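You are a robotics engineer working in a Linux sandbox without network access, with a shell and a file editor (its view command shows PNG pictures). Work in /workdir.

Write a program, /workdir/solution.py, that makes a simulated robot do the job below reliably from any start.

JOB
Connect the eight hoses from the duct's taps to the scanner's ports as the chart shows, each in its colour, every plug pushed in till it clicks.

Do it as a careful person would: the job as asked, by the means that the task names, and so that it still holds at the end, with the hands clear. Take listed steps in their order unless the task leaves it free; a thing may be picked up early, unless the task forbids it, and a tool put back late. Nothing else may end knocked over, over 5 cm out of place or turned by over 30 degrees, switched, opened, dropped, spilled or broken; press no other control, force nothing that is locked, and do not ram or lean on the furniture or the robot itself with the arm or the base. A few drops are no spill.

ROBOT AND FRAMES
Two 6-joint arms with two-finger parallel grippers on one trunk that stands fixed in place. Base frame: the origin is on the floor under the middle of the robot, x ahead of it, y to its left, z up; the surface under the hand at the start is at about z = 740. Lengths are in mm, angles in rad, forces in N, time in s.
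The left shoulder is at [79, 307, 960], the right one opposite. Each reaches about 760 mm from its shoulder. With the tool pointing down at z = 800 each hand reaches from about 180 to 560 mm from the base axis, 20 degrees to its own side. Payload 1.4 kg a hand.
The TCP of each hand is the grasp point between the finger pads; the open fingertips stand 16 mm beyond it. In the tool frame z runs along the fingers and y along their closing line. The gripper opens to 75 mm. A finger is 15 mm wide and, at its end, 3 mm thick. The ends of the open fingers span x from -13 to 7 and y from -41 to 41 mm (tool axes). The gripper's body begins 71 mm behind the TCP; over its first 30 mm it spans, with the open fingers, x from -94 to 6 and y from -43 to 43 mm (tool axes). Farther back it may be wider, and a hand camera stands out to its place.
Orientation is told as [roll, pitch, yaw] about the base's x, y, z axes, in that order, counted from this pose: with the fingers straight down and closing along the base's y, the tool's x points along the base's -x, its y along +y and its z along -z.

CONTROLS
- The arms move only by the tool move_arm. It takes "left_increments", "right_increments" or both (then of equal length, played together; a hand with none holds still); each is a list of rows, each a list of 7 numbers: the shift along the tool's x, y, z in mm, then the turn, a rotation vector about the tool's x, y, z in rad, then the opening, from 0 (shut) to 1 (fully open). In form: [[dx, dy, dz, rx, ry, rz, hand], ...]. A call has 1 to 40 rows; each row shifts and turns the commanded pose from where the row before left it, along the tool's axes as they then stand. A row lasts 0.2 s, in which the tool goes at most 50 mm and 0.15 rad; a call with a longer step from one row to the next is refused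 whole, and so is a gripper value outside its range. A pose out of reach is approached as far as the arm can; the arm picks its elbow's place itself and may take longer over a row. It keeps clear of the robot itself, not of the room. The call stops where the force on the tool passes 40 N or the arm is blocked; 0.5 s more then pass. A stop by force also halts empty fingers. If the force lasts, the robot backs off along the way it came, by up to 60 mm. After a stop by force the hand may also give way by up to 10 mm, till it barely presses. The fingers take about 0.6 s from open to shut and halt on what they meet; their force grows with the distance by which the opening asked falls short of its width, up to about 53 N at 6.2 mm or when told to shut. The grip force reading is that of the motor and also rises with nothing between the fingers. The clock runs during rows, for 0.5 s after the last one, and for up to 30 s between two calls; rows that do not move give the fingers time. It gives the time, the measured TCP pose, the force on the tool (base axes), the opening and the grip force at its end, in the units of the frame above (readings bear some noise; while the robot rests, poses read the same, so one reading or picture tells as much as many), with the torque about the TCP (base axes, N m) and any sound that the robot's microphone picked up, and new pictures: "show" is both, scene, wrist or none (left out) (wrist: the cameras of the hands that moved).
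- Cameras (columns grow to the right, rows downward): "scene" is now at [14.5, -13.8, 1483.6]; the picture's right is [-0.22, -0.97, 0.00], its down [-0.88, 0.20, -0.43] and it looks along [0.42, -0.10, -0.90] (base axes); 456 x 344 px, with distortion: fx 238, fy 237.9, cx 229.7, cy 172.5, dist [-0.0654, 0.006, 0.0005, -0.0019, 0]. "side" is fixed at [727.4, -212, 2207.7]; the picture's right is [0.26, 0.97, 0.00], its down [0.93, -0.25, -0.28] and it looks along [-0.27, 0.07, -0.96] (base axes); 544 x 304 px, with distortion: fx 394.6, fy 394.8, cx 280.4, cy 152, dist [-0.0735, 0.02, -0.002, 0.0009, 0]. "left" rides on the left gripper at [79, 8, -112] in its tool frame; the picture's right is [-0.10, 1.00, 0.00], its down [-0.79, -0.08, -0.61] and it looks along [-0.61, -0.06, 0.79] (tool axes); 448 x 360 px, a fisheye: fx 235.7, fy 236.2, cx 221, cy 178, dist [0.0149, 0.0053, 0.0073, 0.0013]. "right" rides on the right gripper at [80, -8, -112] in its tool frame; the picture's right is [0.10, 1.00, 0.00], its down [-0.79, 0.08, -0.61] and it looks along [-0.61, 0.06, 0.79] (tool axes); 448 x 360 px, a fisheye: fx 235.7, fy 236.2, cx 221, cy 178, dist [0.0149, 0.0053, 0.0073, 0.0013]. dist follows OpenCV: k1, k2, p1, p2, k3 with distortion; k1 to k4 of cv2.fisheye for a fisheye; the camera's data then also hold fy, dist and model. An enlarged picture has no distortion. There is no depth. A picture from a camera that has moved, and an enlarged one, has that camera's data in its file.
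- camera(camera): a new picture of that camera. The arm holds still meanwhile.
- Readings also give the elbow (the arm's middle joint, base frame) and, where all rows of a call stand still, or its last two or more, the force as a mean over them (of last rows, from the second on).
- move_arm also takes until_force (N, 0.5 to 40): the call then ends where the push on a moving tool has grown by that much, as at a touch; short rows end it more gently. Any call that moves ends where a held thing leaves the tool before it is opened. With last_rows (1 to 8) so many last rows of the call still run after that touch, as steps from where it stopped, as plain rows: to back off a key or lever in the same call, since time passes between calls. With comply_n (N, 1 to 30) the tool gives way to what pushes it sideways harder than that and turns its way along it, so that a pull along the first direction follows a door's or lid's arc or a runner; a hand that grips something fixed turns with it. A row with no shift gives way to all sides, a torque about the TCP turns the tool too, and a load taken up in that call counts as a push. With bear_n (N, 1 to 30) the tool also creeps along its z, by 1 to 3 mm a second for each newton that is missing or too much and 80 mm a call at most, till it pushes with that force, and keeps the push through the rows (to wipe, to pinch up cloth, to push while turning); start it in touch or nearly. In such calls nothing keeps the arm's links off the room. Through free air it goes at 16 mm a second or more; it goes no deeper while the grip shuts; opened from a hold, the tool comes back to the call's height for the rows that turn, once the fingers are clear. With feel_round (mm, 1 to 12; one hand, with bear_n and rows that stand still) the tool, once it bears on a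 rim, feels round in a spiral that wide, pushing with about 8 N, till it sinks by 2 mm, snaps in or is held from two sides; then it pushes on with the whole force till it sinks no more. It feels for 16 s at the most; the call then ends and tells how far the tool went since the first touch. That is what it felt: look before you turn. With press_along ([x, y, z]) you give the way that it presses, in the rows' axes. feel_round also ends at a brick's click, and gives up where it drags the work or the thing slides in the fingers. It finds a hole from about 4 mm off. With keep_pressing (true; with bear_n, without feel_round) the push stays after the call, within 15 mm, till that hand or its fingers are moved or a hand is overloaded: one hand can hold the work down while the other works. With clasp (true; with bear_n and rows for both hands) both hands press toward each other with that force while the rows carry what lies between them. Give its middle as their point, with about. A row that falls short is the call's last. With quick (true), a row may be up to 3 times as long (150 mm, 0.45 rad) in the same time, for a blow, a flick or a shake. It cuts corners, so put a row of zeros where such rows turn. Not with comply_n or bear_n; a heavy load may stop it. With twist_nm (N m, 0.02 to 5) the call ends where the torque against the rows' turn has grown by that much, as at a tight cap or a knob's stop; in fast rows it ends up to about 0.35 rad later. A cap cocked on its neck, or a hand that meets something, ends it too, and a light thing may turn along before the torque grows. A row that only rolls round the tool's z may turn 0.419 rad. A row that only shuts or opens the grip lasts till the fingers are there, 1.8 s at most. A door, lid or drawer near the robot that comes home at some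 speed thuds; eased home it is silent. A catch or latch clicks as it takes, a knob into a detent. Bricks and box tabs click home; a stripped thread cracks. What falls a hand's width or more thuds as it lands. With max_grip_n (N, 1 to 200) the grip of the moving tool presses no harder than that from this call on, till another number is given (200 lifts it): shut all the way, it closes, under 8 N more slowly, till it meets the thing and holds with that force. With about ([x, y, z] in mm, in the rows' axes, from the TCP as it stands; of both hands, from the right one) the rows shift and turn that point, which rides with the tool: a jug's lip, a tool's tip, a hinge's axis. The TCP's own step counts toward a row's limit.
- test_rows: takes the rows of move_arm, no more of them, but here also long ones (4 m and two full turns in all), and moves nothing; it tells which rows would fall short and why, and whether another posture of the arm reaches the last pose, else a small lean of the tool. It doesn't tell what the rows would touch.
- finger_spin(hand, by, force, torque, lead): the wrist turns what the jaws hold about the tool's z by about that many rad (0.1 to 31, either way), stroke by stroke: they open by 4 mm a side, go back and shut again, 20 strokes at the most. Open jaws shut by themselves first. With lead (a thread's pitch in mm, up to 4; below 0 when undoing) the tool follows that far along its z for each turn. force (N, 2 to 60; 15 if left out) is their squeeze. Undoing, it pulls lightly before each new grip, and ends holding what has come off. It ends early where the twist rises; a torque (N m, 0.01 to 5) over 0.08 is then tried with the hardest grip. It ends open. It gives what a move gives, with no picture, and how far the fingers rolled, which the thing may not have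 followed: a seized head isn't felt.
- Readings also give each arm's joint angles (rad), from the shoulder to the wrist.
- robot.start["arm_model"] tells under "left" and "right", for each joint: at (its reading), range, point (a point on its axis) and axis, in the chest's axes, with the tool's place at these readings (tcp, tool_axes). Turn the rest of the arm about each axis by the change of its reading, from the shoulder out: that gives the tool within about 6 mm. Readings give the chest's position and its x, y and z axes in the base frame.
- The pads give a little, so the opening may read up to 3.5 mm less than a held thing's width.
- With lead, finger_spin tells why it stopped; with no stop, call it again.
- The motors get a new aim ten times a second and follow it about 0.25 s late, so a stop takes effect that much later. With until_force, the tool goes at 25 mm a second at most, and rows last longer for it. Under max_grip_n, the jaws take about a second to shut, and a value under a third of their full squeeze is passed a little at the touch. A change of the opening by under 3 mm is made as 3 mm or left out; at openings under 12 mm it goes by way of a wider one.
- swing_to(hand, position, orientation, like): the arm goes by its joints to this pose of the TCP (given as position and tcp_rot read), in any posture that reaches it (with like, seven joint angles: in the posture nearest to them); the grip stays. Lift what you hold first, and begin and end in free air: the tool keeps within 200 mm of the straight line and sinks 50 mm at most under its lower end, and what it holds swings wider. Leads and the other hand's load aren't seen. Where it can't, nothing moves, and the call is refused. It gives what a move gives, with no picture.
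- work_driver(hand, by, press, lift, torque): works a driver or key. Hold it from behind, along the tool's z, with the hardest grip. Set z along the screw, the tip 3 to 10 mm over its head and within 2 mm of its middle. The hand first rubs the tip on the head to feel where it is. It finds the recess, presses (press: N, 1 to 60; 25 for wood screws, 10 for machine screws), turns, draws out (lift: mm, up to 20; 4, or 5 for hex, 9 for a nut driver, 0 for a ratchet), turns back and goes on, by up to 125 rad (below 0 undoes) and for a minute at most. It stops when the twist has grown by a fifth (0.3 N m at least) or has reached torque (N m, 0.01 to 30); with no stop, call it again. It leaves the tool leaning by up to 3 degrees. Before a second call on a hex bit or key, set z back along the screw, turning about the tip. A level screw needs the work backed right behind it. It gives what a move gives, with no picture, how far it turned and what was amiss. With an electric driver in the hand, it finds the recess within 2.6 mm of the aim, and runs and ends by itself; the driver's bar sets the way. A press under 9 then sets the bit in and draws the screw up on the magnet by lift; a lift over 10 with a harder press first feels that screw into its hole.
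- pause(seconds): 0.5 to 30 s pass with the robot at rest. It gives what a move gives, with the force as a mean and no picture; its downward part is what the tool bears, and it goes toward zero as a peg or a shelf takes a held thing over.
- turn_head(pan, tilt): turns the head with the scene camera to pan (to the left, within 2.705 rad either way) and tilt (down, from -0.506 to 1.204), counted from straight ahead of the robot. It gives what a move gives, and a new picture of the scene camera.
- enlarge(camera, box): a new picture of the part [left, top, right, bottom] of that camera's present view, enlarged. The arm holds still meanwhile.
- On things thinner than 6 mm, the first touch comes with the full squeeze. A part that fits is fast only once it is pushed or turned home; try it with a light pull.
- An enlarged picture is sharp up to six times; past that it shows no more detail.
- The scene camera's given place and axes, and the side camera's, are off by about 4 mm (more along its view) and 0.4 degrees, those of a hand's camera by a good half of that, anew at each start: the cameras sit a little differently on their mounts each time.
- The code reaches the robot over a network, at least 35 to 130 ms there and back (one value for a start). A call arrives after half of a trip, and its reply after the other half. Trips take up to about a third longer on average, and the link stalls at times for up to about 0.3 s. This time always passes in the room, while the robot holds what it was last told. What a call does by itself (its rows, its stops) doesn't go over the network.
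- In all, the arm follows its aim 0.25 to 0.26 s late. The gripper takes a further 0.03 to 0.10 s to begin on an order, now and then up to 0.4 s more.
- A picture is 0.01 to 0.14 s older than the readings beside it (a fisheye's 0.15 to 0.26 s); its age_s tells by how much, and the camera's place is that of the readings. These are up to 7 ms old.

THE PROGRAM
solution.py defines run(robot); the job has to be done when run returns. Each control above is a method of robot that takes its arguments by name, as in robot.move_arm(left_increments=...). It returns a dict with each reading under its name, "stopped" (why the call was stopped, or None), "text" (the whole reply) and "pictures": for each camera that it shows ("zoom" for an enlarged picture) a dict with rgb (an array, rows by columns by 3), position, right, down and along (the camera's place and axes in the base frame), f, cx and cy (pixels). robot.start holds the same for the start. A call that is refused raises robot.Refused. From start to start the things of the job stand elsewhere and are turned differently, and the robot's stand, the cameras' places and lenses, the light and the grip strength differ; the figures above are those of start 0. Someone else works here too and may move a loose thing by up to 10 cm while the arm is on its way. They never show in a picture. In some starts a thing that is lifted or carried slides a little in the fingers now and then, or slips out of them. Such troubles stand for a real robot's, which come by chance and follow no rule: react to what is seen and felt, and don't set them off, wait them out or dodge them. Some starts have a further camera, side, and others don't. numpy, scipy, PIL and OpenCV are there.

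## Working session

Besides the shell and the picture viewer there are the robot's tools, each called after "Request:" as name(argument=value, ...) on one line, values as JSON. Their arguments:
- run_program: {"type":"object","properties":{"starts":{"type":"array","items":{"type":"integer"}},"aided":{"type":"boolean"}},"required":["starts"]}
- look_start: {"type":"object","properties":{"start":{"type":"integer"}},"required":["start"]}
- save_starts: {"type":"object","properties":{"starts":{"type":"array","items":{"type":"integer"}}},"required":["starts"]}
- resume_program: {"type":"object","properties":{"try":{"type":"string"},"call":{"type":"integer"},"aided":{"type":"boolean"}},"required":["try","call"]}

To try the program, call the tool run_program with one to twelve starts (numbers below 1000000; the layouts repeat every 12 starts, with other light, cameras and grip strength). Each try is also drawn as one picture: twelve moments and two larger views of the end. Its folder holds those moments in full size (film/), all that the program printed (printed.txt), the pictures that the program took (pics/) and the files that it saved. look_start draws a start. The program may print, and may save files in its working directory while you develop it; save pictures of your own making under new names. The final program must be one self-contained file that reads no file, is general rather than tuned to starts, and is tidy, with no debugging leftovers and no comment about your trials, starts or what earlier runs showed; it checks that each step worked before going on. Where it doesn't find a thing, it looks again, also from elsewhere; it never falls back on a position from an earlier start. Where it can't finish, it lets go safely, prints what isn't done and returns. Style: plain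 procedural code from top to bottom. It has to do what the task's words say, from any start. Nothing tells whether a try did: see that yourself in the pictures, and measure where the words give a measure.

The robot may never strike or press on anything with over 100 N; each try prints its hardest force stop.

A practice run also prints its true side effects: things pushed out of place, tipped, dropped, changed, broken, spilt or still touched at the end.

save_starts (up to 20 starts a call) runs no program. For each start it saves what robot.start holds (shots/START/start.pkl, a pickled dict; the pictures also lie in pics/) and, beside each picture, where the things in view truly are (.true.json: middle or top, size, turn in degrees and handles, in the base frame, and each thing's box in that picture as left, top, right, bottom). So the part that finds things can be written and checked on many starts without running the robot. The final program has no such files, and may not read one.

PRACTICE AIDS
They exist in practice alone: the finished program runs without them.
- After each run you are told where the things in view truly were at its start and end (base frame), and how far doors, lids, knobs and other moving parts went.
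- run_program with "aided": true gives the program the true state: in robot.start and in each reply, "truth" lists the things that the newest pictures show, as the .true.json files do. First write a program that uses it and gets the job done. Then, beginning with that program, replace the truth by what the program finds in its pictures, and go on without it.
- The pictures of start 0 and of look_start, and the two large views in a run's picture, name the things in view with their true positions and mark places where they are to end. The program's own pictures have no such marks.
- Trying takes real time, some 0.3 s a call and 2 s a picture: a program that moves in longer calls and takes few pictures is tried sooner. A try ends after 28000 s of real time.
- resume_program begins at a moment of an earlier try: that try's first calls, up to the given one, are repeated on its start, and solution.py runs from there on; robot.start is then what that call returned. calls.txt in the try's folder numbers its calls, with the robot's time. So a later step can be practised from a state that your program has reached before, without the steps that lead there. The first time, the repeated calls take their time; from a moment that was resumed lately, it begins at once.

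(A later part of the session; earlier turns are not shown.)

```bash
cd /workdir && cat src/p7_table.py src/p9_main.py
```

```text
# ---------------------------------------------------------------- hoses on the table

def box(x, y, z):
    return np.array(list(itertools.product(x, y, z)), float)


def arches():
    """Boxes, in the rig's frame, round the hoses that are already connected."""
    return [box((-12, 180), (min(TAPS[tap][1], PORTS[port][1]) - 12, max(TAPS[tap][1], PORTS[port][1]) + 12), (40, 195))
            for tap, port, _ in STATE["done"]]


SCANNER, DUCT = box((-48, 20), (-180, 180), (0, 42)), box((120, 200), (-238, 238), (0, 110))
CHART = box((265, 420), (-222, 222), (0, 350))
CAMERA = box((67, 95), (-20, 20), (-128, -100))
FINGERTIP = np.array([-1.0, 0.0, 16.0])


def gripper(opening):
    """Points on the wedge-shaped fingers and on the gripper's body, in the tool's frame."""
    fingers = [box((back, 5), (-opening / 2 - thick, opening / 2 + thick), (z,))
               for back, thick, z in ((-8, 3, 16), (-30, 10, -8), (-52, 17, -31), (-92, 26, -55))]
    return np.vstack([*fingers, box((-94, -45, 6), (-43, 0, 43), (-80,)), box((-74, -14), (-30, 30), (-120, -170))])


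def reaches(hand, position, axes, room=0.08):
    """Whether the hand gets to a pose with room to spare in its joints, clear of the robot's platform."""
    points = placed((position, axes), np.vstack([gripper(20), STATE["mount"][hand][1]]))
    points[-1, 0] -= 27
    on_platform = (points[:, 0] < 165) & (abs(points[:, 1]) < 450) & (points[:, 2] < 915)
    return slack(hand, position, axes) >= room and not on_platform.any()


def clears_rig(position, axes, margin):
    """Whether the open hand can come straight down to a pose and stay so far (mm) from the rig."""
    origin, rig_axes = STATE["frame"]["scanner"]
    local = (placed((position, axes), np.vstack([gripper(32), CAMERA])) - origin) @ rig_axes
    local = np.vstack([local, local + 35 * UP, local + 70 * UP])
    return not any(((local > solid.min(0) - margin) & (local < solid.max(0) + margin)).all(axis=1).any()
                   for solid in (SCANNER, DUCT, CHART, *arches()))


def is_free(hand, position, axes):
    """Whether the hand can come down to a pose, even if that turns out to lie a little farther off."""
    farther = position + 12 * level(arm_bearing(hand, position))
    return (reaches(hand, position, axes) and clears_rig(position, axes, 6)
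            and all(reaches(hand, farther + height * UP, axes, 0.02) for height in (0, 70)))


def beside_rig(hand, distance, x=0.0, z=LYING):
    """The place that lies so far to a hand's side of the rig's middle, x beyond the port row and at height z."""
    return placed(STATE["frame"]["scanner"], (x, SIDE[hand] * distance, 0)) * (1, 1, 0) + z * UP


def top_view(rgb, eye, bounds, colour):
    """A picture of these bounds of the table, one pixel to the mm, with its share of a hose colour outside the rig."""
    view = {"rgb": rgb, "share": colour_share(rgb, colour, 1), "position": eye, "right": (0, 1, 0), "down": (1, 0, 0),
            "along": (0, 0, -1), "f": eye[2] - LYING, "cx": eye[1] - bounds[2], "cy": eye[0] - bounds[0]}
    for solid in (box((132, 184), (-199, 199), (70, 110)), CHART, *arches()) if eye[2] > 1300 else ():
        outline = cv2.convexHull(project(view, placed(STATE["frame"]["scanner"], solid)).astype(np.int32))
        cv2.fillConvexPoly(view["share"], outline, 0)
    return view


def on_table(view, pixel):
    return view["position"] + (pixel[1] - view["cy"], pixel[0] - view["cx"], -view["f"])


def survey(hand, colour):
    """The head camera's view of the table on a hand's side of the rig."""
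    bounds = (150, 790, *np.sort(np.round([beside_rig(hand, 110)[1], beside_rig(hand, 640)[1]])))
    eye = turn_head(np.arctan2(np.mean(bounds[2:]), 400), 0.95)["position"]
    return top_view(head_view(grid(bounds, 1, LYING), 2, 2), eye, bounds, colour)


def failures_near(point):
    return sum(np.linalg.norm(point[:2] - place[:2]) < 30 for place in STATE["failed at"])


def grasp_pose(plug, skew, lean):
    """The tool pose that takes a lying plug, leaning (degrees) toward its pin."""
    axes = tool_axes(np.degrees(np.arctan2(-plug[1][1, 0], -plug[1][0, 0])) + skew, -lean)
    return plug[0] - axes @ TABLE_GRIP, axes


def best_plug(hand, view):
    """The lying plug that is easiest to take, as (cost, plug, skew of the hand); None if none can be taken."""
    thick = cv2.morphologyEx(view["share"], cv2.MORPH_OPEN, disc(9))
    lanes = np.vstack([grid((-24, 12, 11, 22), 1, -4), grid((-24, 12, -22, -11), 1, -4)])
    choices = []
    for (plug, misfit), skew in itertools.product(lying_plugs(view, [3, 3, 0.01, 0.01, 0.01, 15]), (0, -6, 6, -12, 12)):
        if is_free(hand, *grasp_pose(plug, skew, 35)):
            beside = sample(view["share"], project(view, placed(plug, lanes))).mean()
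            behind = placed((plug[0], turn(UP * np.radians(skew)) @ plug[1]), grid((-130, -30, -45, 45), 1, 0))
            under_hand = sample(thick, project(view, behind)).sum() / 330
            cost = 25 * beside + 3 * under_hand + 8 * misfit + (skew / 12)**2 + 2.5 * failures_near(plug[0])
            choices.append((cost, plug, skew))
    dev_choices(hand, view, choices)  # DEV
    return min(choices, key=lambda choice: choice[0], default=None)


def come_over(hand, tool, height):
    """Brings the open hand to this height over a pose on the table, from above."""
    lifts = [lift for lift in (60, 30, 0) if not lift or slack(hand, tool[0] + UP * (height + lift), tool[1]) > 0.03]
    carry({hand: (tool[0] + UP * (height + lifts[0]), tool[1])})
    carry({hand: (tool[0] + UP * height, tool[1])}, 120)


def find_lying(hand, colour, expected, reach):
    """A lying plug as the hand's camera sees it, within reach (mm) of where it is expected."""
    pic = close_up(hand, expected[0], reach + 24)
    found = [(np.linalg.norm((plug[0] - expected[0])[:2]), plug)
             for plug, _ in lying_plugs(coloured(pic, colour, expected[0]), [4, 4, 5, 4, 4, 15])
             if angle_between(plug[1][:, 0], expected[1][:, 0]) < 30]
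    distance, plug = min(found, key=lambda item: item[0], default=(np.inf, None))
    if distance > reach:
        raise Trouble("the plug is not where it was seen")
    quality = 0  # DEV
    if reach < 20:
        plug, quality = sharpened(pic, plug)
    dev_plug("lying", hand, pic, plug, 0, quality)  # DEV
    return plug


def touch_down(hand, tool):
    """Lowers a hand slowly to a pose at which it may meet the table; the lag of its joints then says nothing of their sag."""
    sag = STATE["sag"][hand]
    move({hand: tool}, 45)
    STATE["sag"][hand] = sag


def pick_plug(hand, colour, plug, skew):
    """Takes a lying plug, looking at it again on the way down. If the hand's heel rests on something, it leans less."""
    STATE["opening"][hand] = 27 / 75
    lean, pin_angle = 35, 55.0
    come_over(hand, grasp_pose(plug, skew, lean), 70)
    plug = find_lying(hand, colour, plug, 34)
    for tries in range(4):
        position, axes = grasp_pose(plug, skew, lean)
        if not clears_rig(position, axes, -4):
            raise Trouble("the plug lies too near the rig")
        carry({hand: (position + 20 * UP, axes)}, 100)
        if tries:
            touch_down(hand, (position, axes))
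        plug = find_lying(hand, colour, plug, 14)
        off, pin = pose(hand)[1].T @ (plug[0] - pose(hand)[0]) - TABLE_GRIP, pose(hand)[1].T @ plug[1][:, 0]
        if abs(off @ PIN_WAY) < 3.2 and abs(off[1]) < 5 and off @ SIGHT < 3.3:
            return close_on(hand, colour, plug)
        if tries and off @ SIGHT >= 3.3:
            pin_angle += 3
        lean = np.clip(lean + np.degrees(np.arctan2(pin[0], pin[2])) - pin_angle, 28, 39)
        while lean > 33 and not reaches(hand, *grasp_pose(plug, skew, lean), 0.04):
            lean -= 1
    raise Trouble("the fingers do not get down to the plug")


def hold_up(hand, colour):
    """Lifts a hose by its plug clear of the table, beside the rig, with the hose swinging round in front of the hand."""
    carry({hand: rise(hand, pose(hand)[0][2] + 110)}, 100)
    inspect(hand, colour)
    x, y, _ = pose(hand)[0]
    y = SIDE[hand] * max(SIDE[hand] * y, SIDE[hand] * beside_rig(hand, 330)[1])
    carry({hand: in_line(hand, (np.clip(x, 340, 440), y, 1060), 30)})
    carry({hand: in_line(hand, (430, y, HANDOVER_HEIGHT + 240), 60, 90 * SIDE[hand])})


def hose_pieces(view):
    """Short straight pieces of hose in a view of the table: how crowded each is, its middle and its bearing."""
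    scores = []
    for bearing in range(0, 180, 15):
        along, across, _ = abs(np.moveaxis(grid((-28, 28, -28, 28), 1, 0) @ turn(UP * np.radians(bearing)), -1, 0))
        line, lanes = (along < 9) & (across < 1.8), (along < 12) & (across > 7) & (across < 22)
        scores.append(cv2.filter2D(view["share"], -1, line / line.sum() - 3 * lanes / lanes.sum()))
    score, bearings = np.max(scores, axis=0), 15 * np.argmax(scores, axis=0)
    pieces = []
    for row, column in sorted(np.argwhere(score > 0.4), key=lambda cell: -score[tuple(cell)]):
        middle = on_table(view, (column, row))
        if all(np.linalg.norm(middle - piece[1]) > 9 for piece in pieces):
            pieces.append((1 - score[row, column], middle, bearings[row, column]))
    return pieces


def best_pinch(hand, view):
    """The best way to take a hose itself, close behind a plug: its cost, the place, the tool's axes and the way to the plug."""
    plugs = [on_table(view, pixel) for pixel, _ in lumps(view["share"], 5.5)]
    choices = []
    for (crowding, middle, bearing), turned in itertools.product(hose_pieces(view), (0, 180)):
        way = level(bearing + turned)
        from_plug = min([abs(np.linalg.norm(plug - middle) - 85) / 35 + angle_between(plug - middle, way) / 20
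                         for plug in plugs] + [4])
        cost = 3 * crowding + from_plug + 2 * failures_near(middle)
        for back, skew, tilt in itertools.product((0, 180), (0, -15, 15, -30, 30), (10, -10, 25, 38, 48)):
            choices.append((cost + (skew / 25)**2 + abs(tilt - 10) / 30, middle, bearing + turned + back + skew, tilt, way))
    for cost, middle, heading, tilt, way in sorted(choices, key=lambda choice: choice[0]):
        axes = tool_axes(heading, tilt)
        if is_free(hand, middle - 14 * UP - axes @ FINGERTIP, axes):
            dev_pinch(view, middle, heading, tilt, cost)  # DEV
            return cost, middle, axes, way
    return None


def pinch_hose(hand, colour, middle, axes):
    """Takes a hose itself, with the fingertips resting lightly on the table."""
    STATE["opening"][hand] = 30 / 75
    come_over(hand, (middle - axes @ FINGERTIP, axes), 45)
    bounds = np.round(np.repeat(middle[:2], 2)) + (-50, 50, -50, 50)
    pic = close_up(hand, middle, 55)
    view = top_view(sample(pic["rgb"], project(pic, grid(bounds, 1, LYING))), pic["position"], bounds, colour)
    pieces = [piece[1] for piece in hose_pieces(view) if abs(level(piece[2]) @ axes[:, 1]) < 0.75]
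    if not pieces or min(np.linalg.norm(piece - middle) for piece in pieces) > 25:
        raise Trouble("the hose is not where it was seen")
    middle = min(pieces, key=lambda piece: np.linalg.norm(piece - middle))
    carry({hand: (middle + 8 * UP - axes @ FINGERTIP, axes)}, 80)
    touch_down(hand, (middle - 20 * UP - axes @ FINGERTIP, axes))
    grip(hand, 0)
    log("pinched", reading(hand, "grip_width"), placed(pose(hand), FINGERTIP) - middle)  # DEV
    carry({hand: rise(hand, pose(hand)[0][2] + 40)}, 100)
    if not grips(hand):
        raise Trouble("the fingers did not close on the hose")


def bend_side(view, middle, way):
    """1 if the hose that is taken here bends round to the left of the way to its plug, else -1."""
    labels = cv2.connectedComponents((view["share"] > 0.5).astype(np.uint8))[1]
    own = (labels == labels[tuple(np.round(project(view, middle)).astype(int)[::-1])]).astype(np.float32)
    behind = grid((-100, -10, -50, 50), 1, 0)
    seen = sample(own, project(view, placed((middle, plug_axes(way, UP)), behind)))
    return 1 if (seen * behind[..., 1]).sum() > 0 else -1


def crosswise(hand, place, plug_ahead):
    """A pose at this place that holds a pinched hose square to the arm, the plug beside the fingers pointing inward."""
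    sign = -1 if plug_ahead else 1
    poses = [(place, tool_axes(arm_bearing(hand, place) + sign * SIDE[hand] * turned, sign * tilt))
             for turned in (88, 70, 50) for tilt in (10, 25, 0, 40)]
    return next((tool for tool in poses if reaches(hand, *tool)), in_line(hand, place, 55))


def lay_down(hand, x=30, plug_ahead=False, bend=0):
    """Lays the hose that a hand holds beside the rig, going sideways as it does so in order to spread the two ends.

    A hose that is still low down is first drawn out from the rig.
    """
    STATE["held"].pop(hand, None)
    aside = SIDE[hand] * bend
    first = beside_rig(hand, 400, x, 850) if pose(hand)[0][2] < 850 else beside_rig(hand, 350, x, 1220)
    for place in (first, beside_rig(hand, 390, x + 70 * aside, 990), beside_rig(hand, 430, x - 50 * aside, 778)):
        move({hand: crosswise(hand, place, plug_ahead)}, 140)
    grip(hand, 45)
    move({hand: rise(hand, 900)})


def free_lane(hand, view):
    """How far beyond the port row a hose is best laid down."""
    def cost(x):
        middle = beside_rig(hand, 400, x)
        lane = middle + grid((-80, 80, -100, 100), 1, 0)
        return sample(view["share"], project(view, lane)).sum() + 6 * abs(middle[0] - 370)
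    return min(range(-20, 161, 20), key=cost)


def pick_up(near, colour):
    """Picks a hose of this colour up by a plug or, if no plug lies well, lays a hose anew."""
    park(*SIDE)
    for hand in (near, OTHER[near]):
        view = survey(hand, colour)
        plug = best_plug(hand, view)
        pinch = best_pinch(hand, view) if plug is None or plug[0] > 4 else None
        if pinch is not None and (plug is None or pinch[0] + 3 < plug[0]):
            _, middle, axes, way = pinch
            STATE["failed at"].append(middle)
            pinch_hose(hand, colour, middle, axes)
            lay_down(hand, free_lane(hand, view), way @ axes[:, 0] < 0, bend_side(view, middle, way))
            return
        if plug is not None:
            STATE["failed at"].append(plug[1][0])
            pick_plug(hand, colour, *plug[1:])
            hold_up(hand, colour)
            STATE["failed at"].clear()
            return
    raise Trouble(f"no {colour} hose can be taken")

# ---------------------------------------------------------------- the job

def side_by_side(near, height):
    """Carries both plugs, pins down, to in front of the robot; the near hand's is the farther out."""
    carry({hand: upright(hand, -50 * SIDE[hand], np.array([430 if hand == near else 370, 95 * SIDE[hand], height]))
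           for hand in SIDE})


def secure(near, colour):
    """Gets both plugs of one hose into the two hands, each in a grip that can push it home."""
    for _ in range(9):
        holding = [hand for hand in SIDE if holds(hand)]
        if not holding:
            pick_up(near, colour)
        elif len(holding) == 1:
            take_hanging(OTHER[holding[0]], colour)
        else:
            side_by_side(near, 1020)
            for hand in SIDE:
                inspect(hand, colour)
            worst = max(SIDE, key=grip_fault)
            log("faults", [round(grip_fault(hand), 2) for hand in SIDE])  # DEV
            if grip_fault(worst) <= 1:
                return
            side_by_side(near, 1100)
            let_go(worst)
    raise Trouble("the plugs do not sit well in the fingers")


def connect(tap, port, colour):
    """Connects one hose. Both pins are entered before either is pushed home, so that till then all can be undone."""
    near = "left" if TAPS[tap][1] > 0 else "right"
    holes = {near: tap, OTHER[near]: port}
    secure(near, colour)
    dev_checkpoint()  # DEV
    for heights in ((130, 170), (55, 55)):
        carry({hand: hover(hand, name, height) for (hand, name), height in zip(holes.items(), heights)})
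    entered = {hand: enter(hand, name, colour) for hand, name in holes.items()}
    STATE["fixed"] = True
    for hand, name in holes.items():
        seat(hand, name, colour, entered[hand])
        let_go(hand)
        if hand == near:
            position, axes = pose(hand)
            move({hand: (position + 60 * UP + 40 * level(90 * SIDE[hand]), axes)})
    STATE["fixed"] = False
    STATE["done"].append((tap, port, colour))


def recover(near):
    """After a failed step: frees hands that have no hold, and lays down a hose that isn't held by a plug."""
    if STATE.pop("fixed", False):
        return let_go(*SIDE)
    holding = [hand for hand in (near, OTHER[near]) if holds(hand)]
    aloft = holding or [hand for hand in (near, OTHER[near]) if grips(hand) and pose(hand)[0][2] > TABLE + 45][:1]
    for hand in SIDE:
        if hand not in aloft and STATE["opening"][hand] == 0:
            relax(hand, opening=30)
    move({hand: rise(hand, max(pose(hand)[0][2], 1040 if aloft else 900)) for hand in SIDE}, 100)
    if aloft and not holding:
        park(OTHER[aloft[0]])
        lay_down(aloft[0])


def run(robot):
    if not dev_restore(robot):  # DEV
        begin(robot)
        park(*SIDE)
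        STATE["chart"] = sorted(study_rig(), key=lambda row: (row[2] != "red", abs(TAPS[row[0]][1])))
    for row in STATE["chart"]:
        for attempt in range(5):
            if row in STATE["done"]: break
            log("======", row); dev_checkpoint()  # DEV
            try:
                connect(*row)
            except Trouble as trouble:
                log("TROUBLE", trouble); print(row, trouble)
                if STATE.get("fixed"): return
                recover("left" if TAPS[row[0]][1] > 0 else "right")
        if STATE["held"]: break
    park(*SIDE)
    print(len(STATE["done"]), "done")
    turn_head(0, 0.95); dev_image("end", overlay(close_up("scene", placed(STATE["frame"]["scanner"], np.r_[SCANNER, DUCT]), 20)))
```

```bash
cd /workdir && cat src/p8_insert.py src/dev.py
```

```text
# ---------------------------------------------------------------- pushing plugs home

def plug_tip(hand):
    return placed(held_plug(hand), TIP)


def upright(hand, heading, tip, normal=UP):
    """The tool pose that puts the held plug's tip at this place, its pin against normal and the hand toward heading."""
    held = STATE["held"][hand]
    axes = plug_axes(-normal, level(heading)) @ plug_axes(held[1][:, 0], SIGHT).T
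    return tip - axes @ placed(held, TIP), axes


def expected_hole(hand, name):
    """Where a hand will find a hole by its own readings, which differ from the head camera's."""
    place, axes = hole_frame(name)
    return place + STATE["hole offset"][hand], axes


def pushing(hand, q, force):
    """How far the commands have to lead these joint angles for the held plug's tip to push with this force (N)."""
    tip = placed(arm_pose(hand, q), placed(STATE["held"][hand], TIP))
    return jacobian(hand, q, tip).T @ force / 1000 / STIFFNESS


def pressing(hand, q, normal, force):
    """The lead that presses the pin into its hole with this force; None if there is no room for it.

    The push slants forward, and outward if need be, as the command of the soft arm has to stay clear of the robot.
    """
    forward = arm_pose(hand, q)[1][:, 2] * (1, 1, 0)
    for extra in (0, 0.06, 0.12, 0.18):
        lead = pushing(hand, q, force * ((0.37 + 0.75 * extra) * forward + 0.7 * extra * level(0) - normal))
        if all(reaches(hand, *arm_pose(hand, q + share * lead), 0.02) for share in (0.5, 1)):
            return lead
    return None


def best_heading(hand, name, place):
    """The heading (degrees) nearest to the arm's own in which a hand stays clear of the hoses and has room to press."""
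    inward = -SIDE[hand]
    wanted = inward * arm_bearing(hand, place)
    if name in TAPS:
        hoses = [(tap, port) for tap, port, _ in STATE["chart"] if -inward * (TAPS[name] - TAPS[tap])[1] >= 0]
        beyond = max(-inward * (0.45 * TAPS[tap] + 0.55 * PORTS[port] - TAPS[name])[1] for tap, port in hoses)
        wanted = max(wanted, np.degrees(np.arctan2(beyond + 72, 92)))
    else:
        wanted = np.clip(wanted, 10, 42)
    for force, widest in ((34, 80 if name in TAPS else 50), (15, 80), (0, 80)):
        for heading in sorted(range(0, widest + 1, 2), key=lambda heading: abs(heading - wanted)):
            low, high = (upright(hand, inward * heading, place + UP * height) for height in (-8, 60))
            if reaches(hand, *low) and reaches(hand, *high) and pressing(hand, arm_joints(hand, *low), UP, force) is not None:
                return inward * heading
    raise Trouble(f"hole {name} is out of reach")


def hover(hand, name, height):
    """The pose with the held plug's tip at this height over a hole."""
    place = expected_hole(hand, name)[0]
    return upright(hand, best_heading(hand, name, place), place + UP * height)


def find_hole(hand, name):
    """The frame of a hole as the camera of the hand above it sees it."""
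    expected = expected_hole(hand, name)
    pic = close_up(hand, expected[0], 85)
    fits = [fit_hole(pic, name, frame, held_plug(hand), [8, 8, 8, 5, 5, 5], (2.5, 1.2))
            for frame in search_hole(pic, name, expected)[:3]]
    hole, score = max(fits, key=lambda fit: fit[1])
    dev_hole("find", hand, name, pic, hole, score)  # DEV
    if score < 0.6:
        raise Trouble(f"hole {name} is not in view")
    STATE["hole offset"][hand] = hole[0] - hole_frame(name)[0]
    return hole


def watch_hole(hand, name, colour, hole):
    """Measures anew how the plug sits in the fingers and where the hole is; None if the hole doesn't show.

    From low down the plate's distance can't be judged, so there it is taken from the arm's readings.
    """
    pic = close_up(hand, [hole[0], placed(held_plug(hand), -0.4 * TIP)], 30)
    inspect(hand, colour, pic)
    spread = [3, 3, 2, 1, 1, 1] if (pic["position"] - hole[0]) @ hole[1][:, 2] > 42 else [3, 3, 0.01, 0.4, 0.4, 0.1]
    seen, score = fit_hole(pic, name, hole, held_plug(hand), spread, (2.5, 1.2, 0.6))
    dev_hole("watch", hand, name, pic, seen, score)  # DEV
    return seen if score > 0.45 else None


def landing(hand, hole):
    """How far ahead and left of the hole the tip lands if the shoulder lowers it, and its height over the plate.

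    Also gives how each of the three changes with the joints (mm per rad).
    """
    q, tip, normal = joints(hand), plug_tip(hand), hole[1][:, 2]
    left = level(np.degrees(q[0]) + 90)
    rates = jacobian(hand, q, tip)
    ahead = unit(np.cross(left, normal))
    ways = np.array([ahead - normal * (ahead @ rates[:, 1]) / (normal @ rates[:, 1]), np.cross(normal, ahead), normal])
    return ways @ (tip - hole[0]), ways @ rates


def depth_in(hand, hole):
    """How deep the pin is in the hole, from where the camera's line of sight to the hole passes the pin."""
    eye, (middle, axes) = hand_camera(hand)["position"], held_plug(hand)
    return TIP[0] - np.linalg.lstsq(np.column_stack([axes[:, 0], eye - hole[0]]), eye - middle, rcond=None)[0][0]


def nudge(hand, joint, change):
    """Turns one joint a little while the others stay where their friction holds them."""
    before, way = joints(hand), np.eye(6)[joint] * np.sign(change)
    aim = np.where(way, before + change + STATE["sag"][hand] + way * FRICTION, STATE["aim"][hand])
    play({hand: [aim, aim]})
    note_sag(hand, before, way)
    log("  nudge", joint, round(1000 * change, 1), "got", np.round(1000 * (joints(hand) - before), 1))  # DEV


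def planar_steps(hand):
    """The joint steps that take the tip 1 mm forward, 1 mm down, or pitch the hand about it by 1 degree."""
    q = joints(hand)
    rates = jacobian(hand, q, plug_tip(hand))[:, 1:4]
    return np.pad(np.linalg.inv([level(np.degrees(q[0])) @ rates, -rates[2], np.degrees([1, 1, 1])]).T, ((0, 0), (1, 2)))


def line_up(hand, name, colour, heading, hole, short, aside):
    """Brings the tip just over the plate, about so many mm short and left of the hole; None if it fails."""
    for tries in range(12):
        (ahead, left, height), rates = landing(hand, hole)
        normal = hole[1][:, 2]
        lean = angle_between(held_plug(hand)[1][:, 0], -normal)
        if not (tries and -4.5 < ahead + short < 1.5 and abs(left) < 5 and 2.5 < height < 10 and lean < 2.5):
            goal = hole[0] + normal * (6.5 if tries else 20) - short * level(np.degrees(joints(hand)[0]))
            carry({hand: upright(hand, heading, goal, normal)}, 60)
        elif abs(left - aside) > 0.6 + 0.07 * tries:
            nudge(hand, 4, (aside - left) / rates[1, 4])
        else:
            return hole
        hole = watch_hole(hand, name, colour, hole)
        if hole is None:
            break
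    return None


def slide_in(hand, hole, beyond):
    """Sets the tip down and slides it forward under a light load till it drops or is beyond mm past the hole."""
    (_, _, height), rates = landing(hand, hole)
    forward = planar_steps(hand)[0]
    load = pushing(hand, joints(hand), -2 * hole[1][:, 2])
    start = STATE["aim"][hand].copy()
    start[1] = joints(hand)[1] + STATE["sag"][hand][1] + FRICTION[1] - height / rates[2, 1]
    play({hand: [start, start, start + 0.6 * load, start + load]})
    for way in np.arange(2, 19, 1.5):
        ahead, _, height = landing(hand, hole)[0]
        log("   slide", way, landing(hand, hole)[0].round(1))  # DEV
        if height < -3.2 or ahead > beyond:
            break
        play({hand: [start + load + forward * way]})
    rest = joints(hand) + STATE["sag"][hand]
    play({hand: [rest + share * load for share in (1.5, 2.5, 2.5, 1.2, 1.2)]})


def is_in(hand, hole):
    """Whether the pin is in the hole's mouth at least."""
    _, left, height = landing(hand, hole)[0]
    return depth_in(hand, hole) > 2.0 and height < -1.8 and abs(left) < 3


def enter(hand, name, colour):
    """Puts the held plug's pin into a hole as far as it slides freely; returns the hole's frame."""
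    sag = STATE["sag"][hand]
    for short, aside, beyond in ((0, 0, 2), (1.5, 0, 4), (1, 1.2, 3), (1, -1.2, 3), (4, 0, 6), (2, 2.2, 4), (2, -2.2, 4)):
        inspect(hand, colour)
        if grip_fault(hand) > 1.15:
            raise Trouble("the plug has shifted in the fingers")
        hole = find_hole(hand, name)
        hole = line_up(hand, name, colour, best_heading(hand, name, hole[0]), hole, short, aside)
        if hole is not None:
            dev_try(hand, name, hole)  # DEV
            slide_in(hand, hole, beyond)
            hole = watch_hole(hand, name, colour, hole)
            log("ENTER", hand, name, aside, hole and depth_in(hand, hole), hole and is_in(hand, hole))  # DEV
        if hole is not None and is_in(hand, hole):
            return hole
        STATE["sag"][hand] = sag
        carry({hand: rise(hand, pose(hand)[0][2] + 50)}, 60)
    raise Trouble(f"the pin does not find hole {name}")


def press(hand, normal, force):
    """Pushes the pin along its hole, rocking it a little, with as much of this force (N) as there is room for.

    Returns that force, and whether the plug clicked.
    """
    rest = joints(hand) + STATE["sag"][hand]
    for force in range(force, 0, -2):
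        lead = pressing(hand, rest, normal, force)
        if lead is not None:
            rock = 2.5 * planar_steps(hand)[2]
            leads = [lead / 2, lead, lead + rock, lead - rock, lead + rock, lead - rock, lead / 2, lead / 30, lead / 30]
            log("  press", force)  # DEV
            return force, "snap" in play({hand: [np.clip(rest + lead, LOW, HIGH) for lead in leads]}, quick=True)["text"]
    return 0, False


def relax(*hands, opening):
    """Opens the fingers (mm) round plugs that stand in their holes, with the arms pushing no longer."""
    for hand in hands:
        STATE["held"].pop(hand, None)
        STATE["opening"][hand] = opening / 75
    play({hand: [joints(hand) + STATE["sag"][hand]] * 3 for hand in hands})
    for hand in hands:
        STATE["aim"][hand] = joints(hand) + STATE["sag"][hand]


def grip_steeply(hand, colour, hole):
    """Takes a plug that stands in its hole anew, from higher up, where the wrist can push harder; returns the hole's frame."""
    plug, depth, facing = held_plug(hand), depth_in(hand, hole), unit(pose(hand)[1][:, 2] * (1, 1, 0))
    relax(hand, opening=27)
    for tries in range(4):
        axes = plug_axes(plug[1][:, 0], facing) @ plug_axes(STEEP_WAY, SIGHT).T
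        carry({hand: (plug[0] - axes @ STEEP_GRIP, axes)}, 70)
        pic = close_up(hand, placed(plug, [0.7 * TIP, -0.8 * TIP]), 14)
        plug, misfit = fit_plug(coloured(pic, colour, plug[0]), [plug], [5, 5, 3, 0.1, 1, 1])
        plug, quality = sharpened(pic, plug)
        dev_plug("standing", hand, pic, plug, misfit, quality)  # DEV
        if misfit > 0.4:
            raise Trouble("the plug does not show in its hole")
        if (abs(pose(hand)[1].T @ (plug[0] - pose(hand)[0]) - STEEP_GRIP) < (2.5, 3, 3)).all():
            break
    close_on(hand, colour, plug)
    inspect(hand, colour)
    return placed(held_plug(hand), TIP - (depth, 0, 0)), hole[1]


def seat(hand, name, colour, hole):
    """Pushes an entered plug till it clicks, first as it is held and then, if need be, in a steeper grip."""
    for steep, forces in ((False, (28, 34, 40)), (True, (32, 38, 44, 50)), (True, (44, 50, 50))):
        if steep:
            hole = grip_steeply(hand, colour, hole)
        for force in forces:
            pushed, clicked = press(hand, hole[1][:, 2], force)
            if not clicked:
                hole = watch_hole(hand, name, colour, hole) or hole
                log("  depth", depth_in(hand, hole))  # DEV
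            if clicked or depth_in(hand, hole) > 12.1:
                log("SEAT", hand, name, "%d%s%s" % (pushed, "s" * steep, "?" * (not clicked)))  # DEV
                return
            if not steep and depth_in(hand, hole) < 5.5 and pushed > 20:
                carry({hand: rise(hand, pose(hand)[0][2] + 50)}, 60)
                hole = enter(hand, name, colour)
            elif not steep and depth_in(hand, hole) >= 5.5 and (pushed < force or grip_fault(hand) > 1.3):
                break
    raise Trouble(f"the plug does not click into hole {name}")


def let_go(*hands):
    """Opens the fingers round their plugs and draws them back."""
    relax(*hands, opening=26)
    goals = {}
    for hand in hands:
        position, axes = pose(hand)
        ways = [UP * 20 - back * axes @ SIGHT for back in (36, 24, 12)]
        goals[hand] = position + next((way for way in ways if reaches(hand, position + way, axes, 0.02)), UP * 20), axes
    move(goals, 100)
import pickle, time, base64, zlib
np.set_printoptions(precision=2, suppress=True, linewidth=200)
_OUT = open("out.txt", "w"); _LOG = []; _N = [0]
def log(*a):
    print('%4d %6.1f' % (_N[0], LINK["readings"]["t"]), *[round(float(x), 3) if isinstance(x, (float, np.floating)) else x for x in a], file=_OUT, flush=True)
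def dev_call(c, kw, r):
    _N[0] += 1
    extra = [l for l in r['text'].split('\n') if not l.startswith(('t:', 'left_', 'right_', 'chest', 'head', 'left joints', 'right joints', 'stops so far'))]
    if c not in ('enlarge', 'camera', 'turn_head') and extra: log('  !!', c, str(extra)[:260])
    if 'truth' in r: LINK['truth'] = r['truth']
def dev_move(h, goal):
    p, R = pose(h); e = p - goal[0]
    if VERBOSE > 1 or np.linalg.norm(e) > 9: log('  move', h[0], np.round(goal[0]), 'err', e.round(1), np.degrees(turn_vector(R @ goal[1].T)).round(1), 'sag', np.round(1000 * STATE['sag'][h]).astype(int), 'F', reading(h, 'force'))
def dev_keep(name, *data):
    pickle.dump(data, open('%s_%04d.pkl' % (name, _N[0]), 'wb'))
def dev_image(name, im):
    cv2.imwrite('%04d_%s.jpg' % (_N[0], name), np.ascontiguousarray(np.clip(im, 0, 255).astype(np.uint8)[..., ::-1]))
def dev_checkpoint():
    open('state_%04d.bin' % _N[0], 'wb').write(zlib.compress(pickle.dumps(STATE))); log('checkpoint')
def dev_restore(robot):
    if RESUME is None: return False
    LINK.update(robot=robot, readings=robot.start); STATE.update(pickle.loads(zlib.decompress(base64.b64decode(RESUME[1])))); _N[0] = RESUME[0]
    return True
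def true_plugs():
    out = []
    for t in LINK.get('truth', []):
        if 'plug' in t['name']:
            a, b = np.radians(t['yaw'] + 90), np.radians(t['tilt']); d = np.array([np.cos(a) * np.sin(b), np.sin(a) * np.sin(b), -np.cos(b)])
            out.append((np.array(t['centre'], float) - 2.75 * d, d))
    return out
VERBOSE = False
RESUME = None
def dev_plug(kind, hand, pic, plug, misfit, quality):
    p, R = pose(hand); a = R.T @ plug[1][:, 0]; m = R.T @ (plug[0] - p); z = plug[1].T @ R[:, 1]
    txt = 'pin %.1f y %.1f dep %.1f th %.1f side %.1f roll %.0f mis %.2f q %.2f' % (m @ PIN_WAY, m[1], m @ SIGHT, np.degrees(np.arctan2(a[0], a[2])), np.degrees(a[1]), (np.degrees(np.arctan2(z[2], z[1])) + 30) % 60 - 30, misfit, quality)
    log(kind, hand[0], plug[0].round(0), txt, 'w', reading(hand, 'grip_width')); dev_image(kind, overlay(pic, [plug], text='%d %s' % (_N[0], kind)))
def dev_choices(hand, pic, choices):
    best = {}
    for c in sorted(choices, key=lambda c: c[0]): best.setdefault(id(c[1]), c)
    log('choices', ' '.join('(%.0f %.0f b%.0f s%d: %.1f)' % (*c[1][0][:2], np.degrees(np.arctan2(c[1][1][1, 0], c[1][1][0, 0])) % 360, c[2], c[0]) for c in best.values())); dev_image('table', overlay(pic, [c[1] for c in best.values()])[::-1, ::-1])
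def dev_pinch(view, middle, heading, tilt, cost):
    im = overlay(view); u = project(view, [middle + 16 * level(heading + 90), middle - 16 * level(heading + 90), middle, middle + 25 * level(heading)]).astype(int)
    cv2.line(im, tuple(u[0]), tuple(u[1]), (0, 160, 0), 2); cv2.line(im, tuple(u[2]), tuple(u[3]), (0, 0, 0), 1)
    log('hose at', middle.round(), heading, tilt, cost); dev_image('table', im[::-1, ::-1])
def overlay(pic, plugs=(), hole=None, name=None, text=''):
    im = np.clip(pic['rgb'], 0, 255).astype(np.uint8); im = np.ascontiguousarray((255 * (im / 255.) ** 0.7).astype(np.uint8))
    for pl in plugs:
        for part in (BODY, COLLAR, PIN, CONE):
            u = project(pic, placed(pl, part)).astype(np.float32)
            cv2.polylines(im, [np.clip(cv2.convexHull(u) * 16, -1e6, 1e6).astype(np.int32)], True, (0, 255, 0), 1, cv2.LINE_8, 4)
    if hole is not None:
        for n in PLATES[plate_of(name)][0]:
            u = project(pic, placed(hole, prism([(0, 4.1)], 16)[:, [1, 2, 0]] + HOLES[n] - HOLES[name]))
            if abs(u).max() < 2000: cv2.polylines(im, [(u * 16).astype(np.int32)], True, (255, 255, 0), 1, cv2.LINE_8, 4)
    cv2.putText(im, text, (4, im.shape[0] - 6), 0, 0.6, (255, 0, 255), 2)
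    return im
def dev_hole(kind, hand, name, pic, hole, score):
    (a, l, h), _ = landing(hand, hole); e = hole_frame(name); v = unit((hole[0] - pic['position']) * (1, 1, 0)); d = plug_tip(hand) - hole[0]
    pin = hole[1].T @ held_plug(hand)[1][:, 0]; m = STATE['held'][hand]
    log(kind, hand[0], name, 's %.2f' % score, 'ahead %.1f left %.1f h %.1f' % (a, l, h), 'view %.1f %.1f' % (d @ v, d @ np.cross(UP, v)), 'lean %.1f' % np.degrees(np.arccos(-pin[2])),
        *(('off', (hole[0] - e[0]).round(1), np.degrees(turn_vector(hole[1] @ e[1].T)).round(1)) if kind == 'find' else ('held', placed(m, TIP).round(1))))
    if VERBOSE: dev_keep(kind, {**pic, 'rgb': np.clip(pic['rgb'], 0, 255).astype(np.uint8)}, held_plug(hand), hole, name, hand)
    dev_image(kind, overlay(pic, [held_plug(hand)], hole, name, '%d %s %s' % (_N[0], kind, name)))
def dev_try(hand, name, hole):
    (a, l, h), _ = landing(hand, hole); v = unit((hole[0] - hand_camera(hand)['position']) * (1, 1, 0)); b = np.degrees(joints(hand)[0])
    STATE['try'] = 'ahead %.1f left %.1f h %.1f skew %.0f cam %.0f' % (a, l, h, np.degrees(np.arctan2(v[1], v[0])) - b, (hand_camera(hand)['position'] - hole[0])[2]); log('TRY', hand[0], name, STATE['try'])
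```

```bash
cd /workdir && cat src/p4_plugs.py; cat dev/sum.py dev/hang.py dev/build.py
```

```text
# ---------------------------------------------------------------- seeing plugs

LOOKS_LARGER = 1.025    # than its nominal size, in a picture


def around(x, radius, degrees):
    return LOOKS_LARGER * np.array([x, radius * np.cos(np.radians(degrees)), radius * np.sin(np.radians(degrees))])


def prism(sections, sides=12):
    """Corners of a solid about the x axis, from its (x, radius) sections."""
    return np.array([around(x, radius, 360 * k / sides) for x, radius in sections for k in range(sides)])


# A plug in its own frame: origin in the middle of the coloured six-sided body, x toward the pin, a flat facing z.
BODY = prism([(-11.0, 7.0), (-10.0, 8.0), (10.0, 8.0), (11.0, 7.0)], 6)
COLLAR = prism([(11.0, 5.8), (12.5, 5.8)])
PIN = prism([(12.5, 3.0), (23.6, 3.0), (25.0, 2.1)])
CONE = prism([(-11.0, 4.5), (-14.0, 4.5), (-20.0, 3.0)])
STUB = prism([(-20.0, 2.25), (-28.0, 2.25)])
TIP = around(25.0, 0.0, 0.0)
LYING = TABLE + 7.0


def plug_axes(pin, facing):
    """Axes of a plug with this pin direction and one flat turned as near as may be to facing."""
    side = unit(np.cross(facing, pin))
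    return np.column_stack([unit(pin), side, np.cross(unit(pin), side)])


def colour_share(rgb, colour, scale):
    """From 0 to 1: whether each pixel (so many to the mm) shows a hose colour; a pale gleam on a plug counts too."""
    strength = tint(rgb, colour)
    share = np.clip((strength - 0.12) / 0.2, 0, 1)
    enclosed = cv2.morphologyEx(share, cv2.MORPH_CLOSE, disc(2 * int(5 * scale) + 1))
    return np.maximum(share, np.minimum(enclosed, (strength - 0.05) / 0.06))


def coloured(pic, colour, place):
    """A picture shrunk to at most 3.7 pixels to the mm at this place, with its share of a hose colour."""
    scale = pic["f"] / np.linalg.norm(place - pic["position"])
    factor = min(3.7 / scale, 1.0)
    rgb = cv2.resize(pic["rgb"], None, fx=factor, fy=factor, interpolation=cv2.INTER_AREA)
    return {**pic, "rgb": rgb, "share": colour_share(rgb, colour, scale * factor), "f": pic["f"] * factor,
            "cx": (pic["cx"] + 0.5) * factor - 0.5, "cy": (pic["cy"] + 0.5) * factor - 0.5}


def outside(pic, points, pixels):
    """How far pixels lie outside the outline of a convex solid; below zero inside it."""
    flat = project(pic, points)
    hull = flat[cv2.convexHull(flat.astype(np.float32), returnPoints=False).ravel()]
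    edges = np.roll(hull, -1, axis=0) - hull
    normals = edges[:, ::-1] * (1, -1) / np.maximum(np.linalg.norm(edges, axis=1), 1e-9)[:, None]
    return (pixels @ normals.T - (hull * normals).sum(1)).max(1)


def drawn(pic, plug, pixels, soft):
    """Where a plug in this pose would show its colour."""
    def cover(part):
        return 0.5 - 0.5 * np.tanh(outside(pic, placed(plug, part), pixels) / soft)
    body, stub = cover(BODY), cover(STUB)
    end_on = (np.asarray(pic["position"]) - plug[0]) @ plug[1][:, 0]
    if end_on > 11:
        body *= (1 - cover(COLLAR)) * (1 - cover(PIN))
    elif end_on < -11:
        body *= 1 - cover(CONE)
    return np.maximum(body, stub if end_on < 0 else stub * (1 - cover(CONE)))


def fit_plug(pic, guesses, spread):
    """The plug pose near the best of the guesses that explains the coloured pixels, and its misfit.

    spread is how far the pose may stray from the guess: along the picture's axes (mm), then about the plug's (degrees).
    """
    share, scale = pic["share"], pic["f"] / ((guesses[0][0] - pic["position"]) @ camera_axes(pic)[:, 2])
    every = np.argwhere(np.ones_like(share))[:, ::-1]
    near = every[np.linalg.norm(every - project(pic, guesses[0][0]), axis=1) < 30 * scale]
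    near = near[::len(near) // 2500 + 1]
    seen = blur(share, scale)[near[:, 1], near[:, 0]]
    guess = min(guesses, key=lambda plug: np.sum((drawn(pic, plug, near, 1.3 * scale) - seen) ** 2))

    def posed(x):
        return guess[0] + camera_axes(pic) @ (x * spread)[:3], guess[1] @ turn(np.radians(x * spread)[3:])

    x = np.zeros(6)
    for soft in (1.5 * scale, max(0.4 * scale, 0.9)):
        edge = np.min([outside(pic, placed(posed(x), part), every) for part in (BODY, PIN, CONE, STUB)], axis=0)
        pixels = every[(edge < 2.5 * soft) & (edge > -max(4 * soft, 4 * scale))]
        pixels = pixels[::len(pixels) // 2500 + 1]
        if len(pixels) < 50:
            return guess, 1.0
        seen = blur(share, 0.75 * soft)[pixels[:, 1], pixels[:, 0]]
        x = solve(lambda x: drawn(pic, posed(x), pixels, soft) - seen, x, 0.4, 0.02)
    plug = posed(x)
    pixels = every[np.minimum(outside(pic, placed(plug, BODY), every) - 1.5 * scale,
                              outside(pic, placed(plug, np.r_[PIN, STUB]), every)) < 0]
    error = abs(drawn(pic, plug, pixels, 0.9) - share[pixels[:, 1], pixels[:, 0]])
    return plug, float(np.mean(error)) if len(error) > 50 else 1.0


def plug_edges(pic, plug):
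    """Short pieces of the edges that a camera sees of a plug between the fingers: their ends in the plug's frame."""
    eye = (pic["position"] - plug[0]) @ plug[1]
    front = np.degrees(np.arctan2(eye[2], eye[1]))
    pieces = []
    for (x0, r0), (x1, r1) in (((13, 3), (15.2, 3)), ((15.2, 3), (17.4, 3)), ((20.6, 3), (23.3, 3)),
                               ((11.4, 5.8), (12.3, 5.8)), ((-11.7, 4.5), (-13.6, 4.5)), ((-15, 4.25), (-19, 3.25))):
        pieces += [(around(x0, r0, front + side), around(x1, r1, front + side)) for side in (-88, 88)]
    for x, radius in ((25, 2.1), (23.6, 3), (12.5, 5.8), (-20, 3)):
        pieces += [(around(x, radius, front + a), around(x, radius, front + a + 40)) for a in (-60, -20, 20)]
    for corner in range(0, 360, 60):
        if np.cos(np.radians(corner - front)) > 0.65:
            pieces += [(around(x, 8, corner), around(x + 4.5, 8, corner)) for x in (-9, -4.5, 0, 4.5)]
        if np.cos(np.radians(corner + 30 - front)) > 0.3:
            for x, radius in ((-11, 7), (-10, 8), (10, 8), (11, 7)):
                marks_along = np.linspace(around(x, radius, corner), around(x, radius, corner + 60), 9)
                pieces += [(marks_along[1], marks_along[4]), (marks_along[4], marks_along[7])]
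    return np.array(pieces)


def refine_plug(pic, plug, spread):
    """Lays a plug's edges on those of the picture; returns the pose and how well they meet (0 to 1)."""
    scale = pic["f"] / np.linalg.norm(plug[0] - pic["position"])
    image = blur(np.sqrt(np.maximum(pic["rgb"], 0).astype(np.float32) + 4), 0.7)

    def posed(x):
        return plug[0] + camera_axes(pic) @ (x * spread)[:3], plug[1] @ turn(np.radians(x * spread)[3:])

    x = np.zeros(6)
    for reach in (0.8, 0.6, 0.4, 0.3, 0.25):
        pieces = plug_edges(pic, posed(x))
        ends = project(pic, placed(posed(x), pieces))
        along = ends[:, 1] - ends[:, 0]
        normals = along[:, ::-1] * (1, -1) / np.linalg.norm(along, axis=1)[:, None]
        offsets = np.linspace(-2, 2, 61) * reach * scale
        lines = ends[:, 0, None] + normals[:, None] * offsets[:, None]
        profiles = np.mean([sample(image, lines + s * along[:, None]) for s in np.linspace(0, 1, 9)], axis=0)
        slopes = np.linalg.norm(np.gradient(profiles, offsets, axis=1), axis=2)
        crest = (slopes >= np.roll(slopes, 1, 1)) & (slopes >= np.roll(slopes, -1, 1))
        best = (crest * np.sqrt(slopes) * np.exp(-0.5 * (offsets / (reach * scale))**2)).argmax(1)
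        weights = np.minimum(slopes[np.arange(len(best)), best] * scale / 2, 1)
        targets = ends.mean(1) + normals * offsets[best, None]

        def gaps(x):
            return ((project(pic, placed(posed(x), pieces.mean(1))) - targets) * normals).sum(1) / scale

        x = solve(lambda x: weights * gaps(x), x, 0.35 * reach, 0.015, rounds=4)
    STATE["edges"] = pieces, gaps(x), weights, targets, normals  # DEV
    return posed(x), float(np.mean(weights * np.exp(-0.5 * (gaps(x) / 0.12)**2)))


def lumps(share, radius):
    """Middles (pixels) and half widths of the coloured patches that are thicker than twice this radius."""
    depth = cv2.distanceTransform(np.pad(share > 0.5, 1).astype(np.uint8), cv2.DIST_L2, 5)[1:-1, 1:-1]
    smooth = blur(depth, 0.7 * radius)
    tops = (smooth == cv2.dilate(smooth, disc(2 * int(1.5 * radius) + 1))) & (depth > radius)
    return [(np.array([c, r], float), depth[r, c]) for r, c in np.argwhere(tops)]


def sharpened(pic, plug, depths=(-4, 0, 4), leans=(0,)):
    """The best edge fit from starts that are shifted along the view (mm) and leant toward it (degrees)."""
    view = unit(plug[0] - pic["position"])
    starts = [(plug[0] + view * depth + plug[1][:, 0] * shift,
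               turn(unit(np.cross(view, plug[1][:, 0])) * np.radians(lean)) @ plug[1] @ turn([np.radians(roll), 0, 0]))
              for depth, lean, shift, roll in itertools.product(depths, leans, (-0.7, 0.7), (-20, 0, 20))]
    spread = [2, 2, 5, 8, 6, 3]
    return refine_plug(pic, max((refine_plug(pic, start, spread) for start in starts), key=lambda fit: fit[1])[0], spread)


def lying_plugs(pic, spread):
    """The plugs that lie on the table in a picture, each with its misfit."""
    found = []
    for pixel, _ in lumps(pic["share"], 4.8 * pic["f"] / (pic["position"][2] - LYING) * max(-pic["along"][2], 0.5)):
        ray = sight_line(pic, pixel)
        if ray[2] < -0.3:
            middle = pic["position"] + ray * (LYING - pic["position"][2]) / ray[2]
            guesses = [(middle, plug_axes(level(bearing), UP)) for bearing in range(0, 360, 12)]
            found.append(fit_plug(pic, guesses, spread))
    return [(plug, misfit) for plug, misfit in found if misfit < 0.27]


def hanging_plugs(pic, expected, reach):
    """The plugs that hang within reach (mm) of a place in a picture, each with its misfit."""
    found = []
    along = camera_axes(pic)[:, 2]
    for pixel, half_width in lumps(pic["share"], 5.5 * pic["f"] / ((expected - pic["position"]) @ along + reach)):
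        ray = sight_line(pic, pixel)
        middle = pic["position"] + ray / (ray @ along) * pic["f"] * 7.6 / half_width
        if np.linalg.norm(middle - expected) < reach + 25:
            across = unit(np.cross(ray, UP))
            guesses = [(middle, plug_axes(turn(np.radians(ray * swing + across * lean)) @ -UP, ray) @ turn([roll, 0, 0]))
                       for swing in range(-60, 61, 12) for lean in (-18, 0, 18) for roll in (0, np.pi / 6)]
            found.append(fit_plug(pic, guesses, [4, 4, 15, 15, 15, 15]))
    return [(plug, misfit) for plug, misfit in found if misfit < 0.27 and np.linalg.norm(plug[0] - expected) < reach]
import sys,re,glob
for d in sys.argv[1:]:
    L=open(d+'/out.txt').read().split('\n'); print('##',d); cur=''
    for l in L:
        t=l[12:]; n=l[:4].strip()
        if t.startswith('======'):
            if cur: print(cur)
            cur=n+' '+''.join(re.findall(r"'(\w)'",t))+':'
        elif t.startswith('choices'): cur+=' S'
        elif t.startswith('pinched'): cur+=' P(%s)'%t.split()[1]
        elif t.startswith('lying'): cur+='l'
        elif t.startswith('  hangs at'): cur+=' H'
        elif t.startswith('hanging'): cur+='h'
        elif t.startswith('standing'): cur+='~'
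        elif t.startswith('faults'): cur+=' f'+'/'.join(re.findall(r'\d\.\d+',t))
        elif t.startswith('ENTER'): w=t.split(); cur+=' %s%s'%(w[2],'+' if w[-1]=='True' else '-')
        elif t.startswith('SEAT'): w=t.split(); cur+=' %s@%s'%(w[2],w[3])
        elif t.startswith('LOST'): cur+=' LOST(%s)'%n
        elif t.startswith('TROUBLE'): cur+=' !%s[%s]'%(n,t[8:])
        elif t.startswith('NOTE'): cur+=' <%s>'%t[5:]
        elif '!!' in t and ('stopped' in t or 'thud' in t):
            cur+=' (%s %s)'%(n,' '.join(k for k in ('thud','blocked','left the tool','force','body') if k in t))
    print(cur)
import sys,re
for d in sys.argv[1:]:
    cur=None;prev=''
    for l in open(d+'/out.txt'):
        t=l[12:]
        m=re.search(r'pin (\S+) y (\S+) dep (\S+) th (\S+) side (\S+)',t)
        if t.startswith('hanging'): 
            prev='(%s %s %s)'%tuple('%.0f'%float(m.group(k)) for k in (3,4,5))
            if cur is not None: cur+=prev
        elif t.startswith('  hangs at'):
            if cur: print(cur)
            cur=d[-7:]+' '+l[:4]+' '+t[11:].strip()+prev
        elif cur and (t.startswith('held') or t.startswith('TROUBLE')):
            print(cur,'=>',t[:6], m and 'th %s dep %s'%(m.group(4),m.group(3))); cur=None
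"""build.py [-final] [-v] [-r RUN CALL] last_part.py"""
import sys, glob, base64, re
a=sys.argv[1:]; final='-final' in a
parts=sorted(glob.glob('/workdir/src/p[0-9]_*.py'))
extra=[x for x in a if x.endswith('.py')]
src='\n'.join(open(p).read().rstrip('\n')+'\n' for p in parts)
if final:
    src='\n'.join(l for l in src.split('\n') if not l.rstrip().endswith('# DEV'))
    src=re.sub(r'\n{4,}','\n\n\n',src)
else:
    src+='\n'+open('/workdir/src/dev.py').read()
    if '-v' in a: src+='VERBOSE = True\n'
    if '-r' in a:
        i=a.index('-r'); b=open('/workdir/runs/%s/state_%04d.bin'%(a[i+1],int(a[i+2])),'rb').read()
        src+='RESUME = (%d, %r)\n'%(int(a[i+2]),base64.b64encode(b))
    for e in extra: src+='\n'+open(e).read()
compile(src,'solution.py','exec')
open('/workdir/solution.py','w').write(src); print(len(src.split('\n')),'lines')
```

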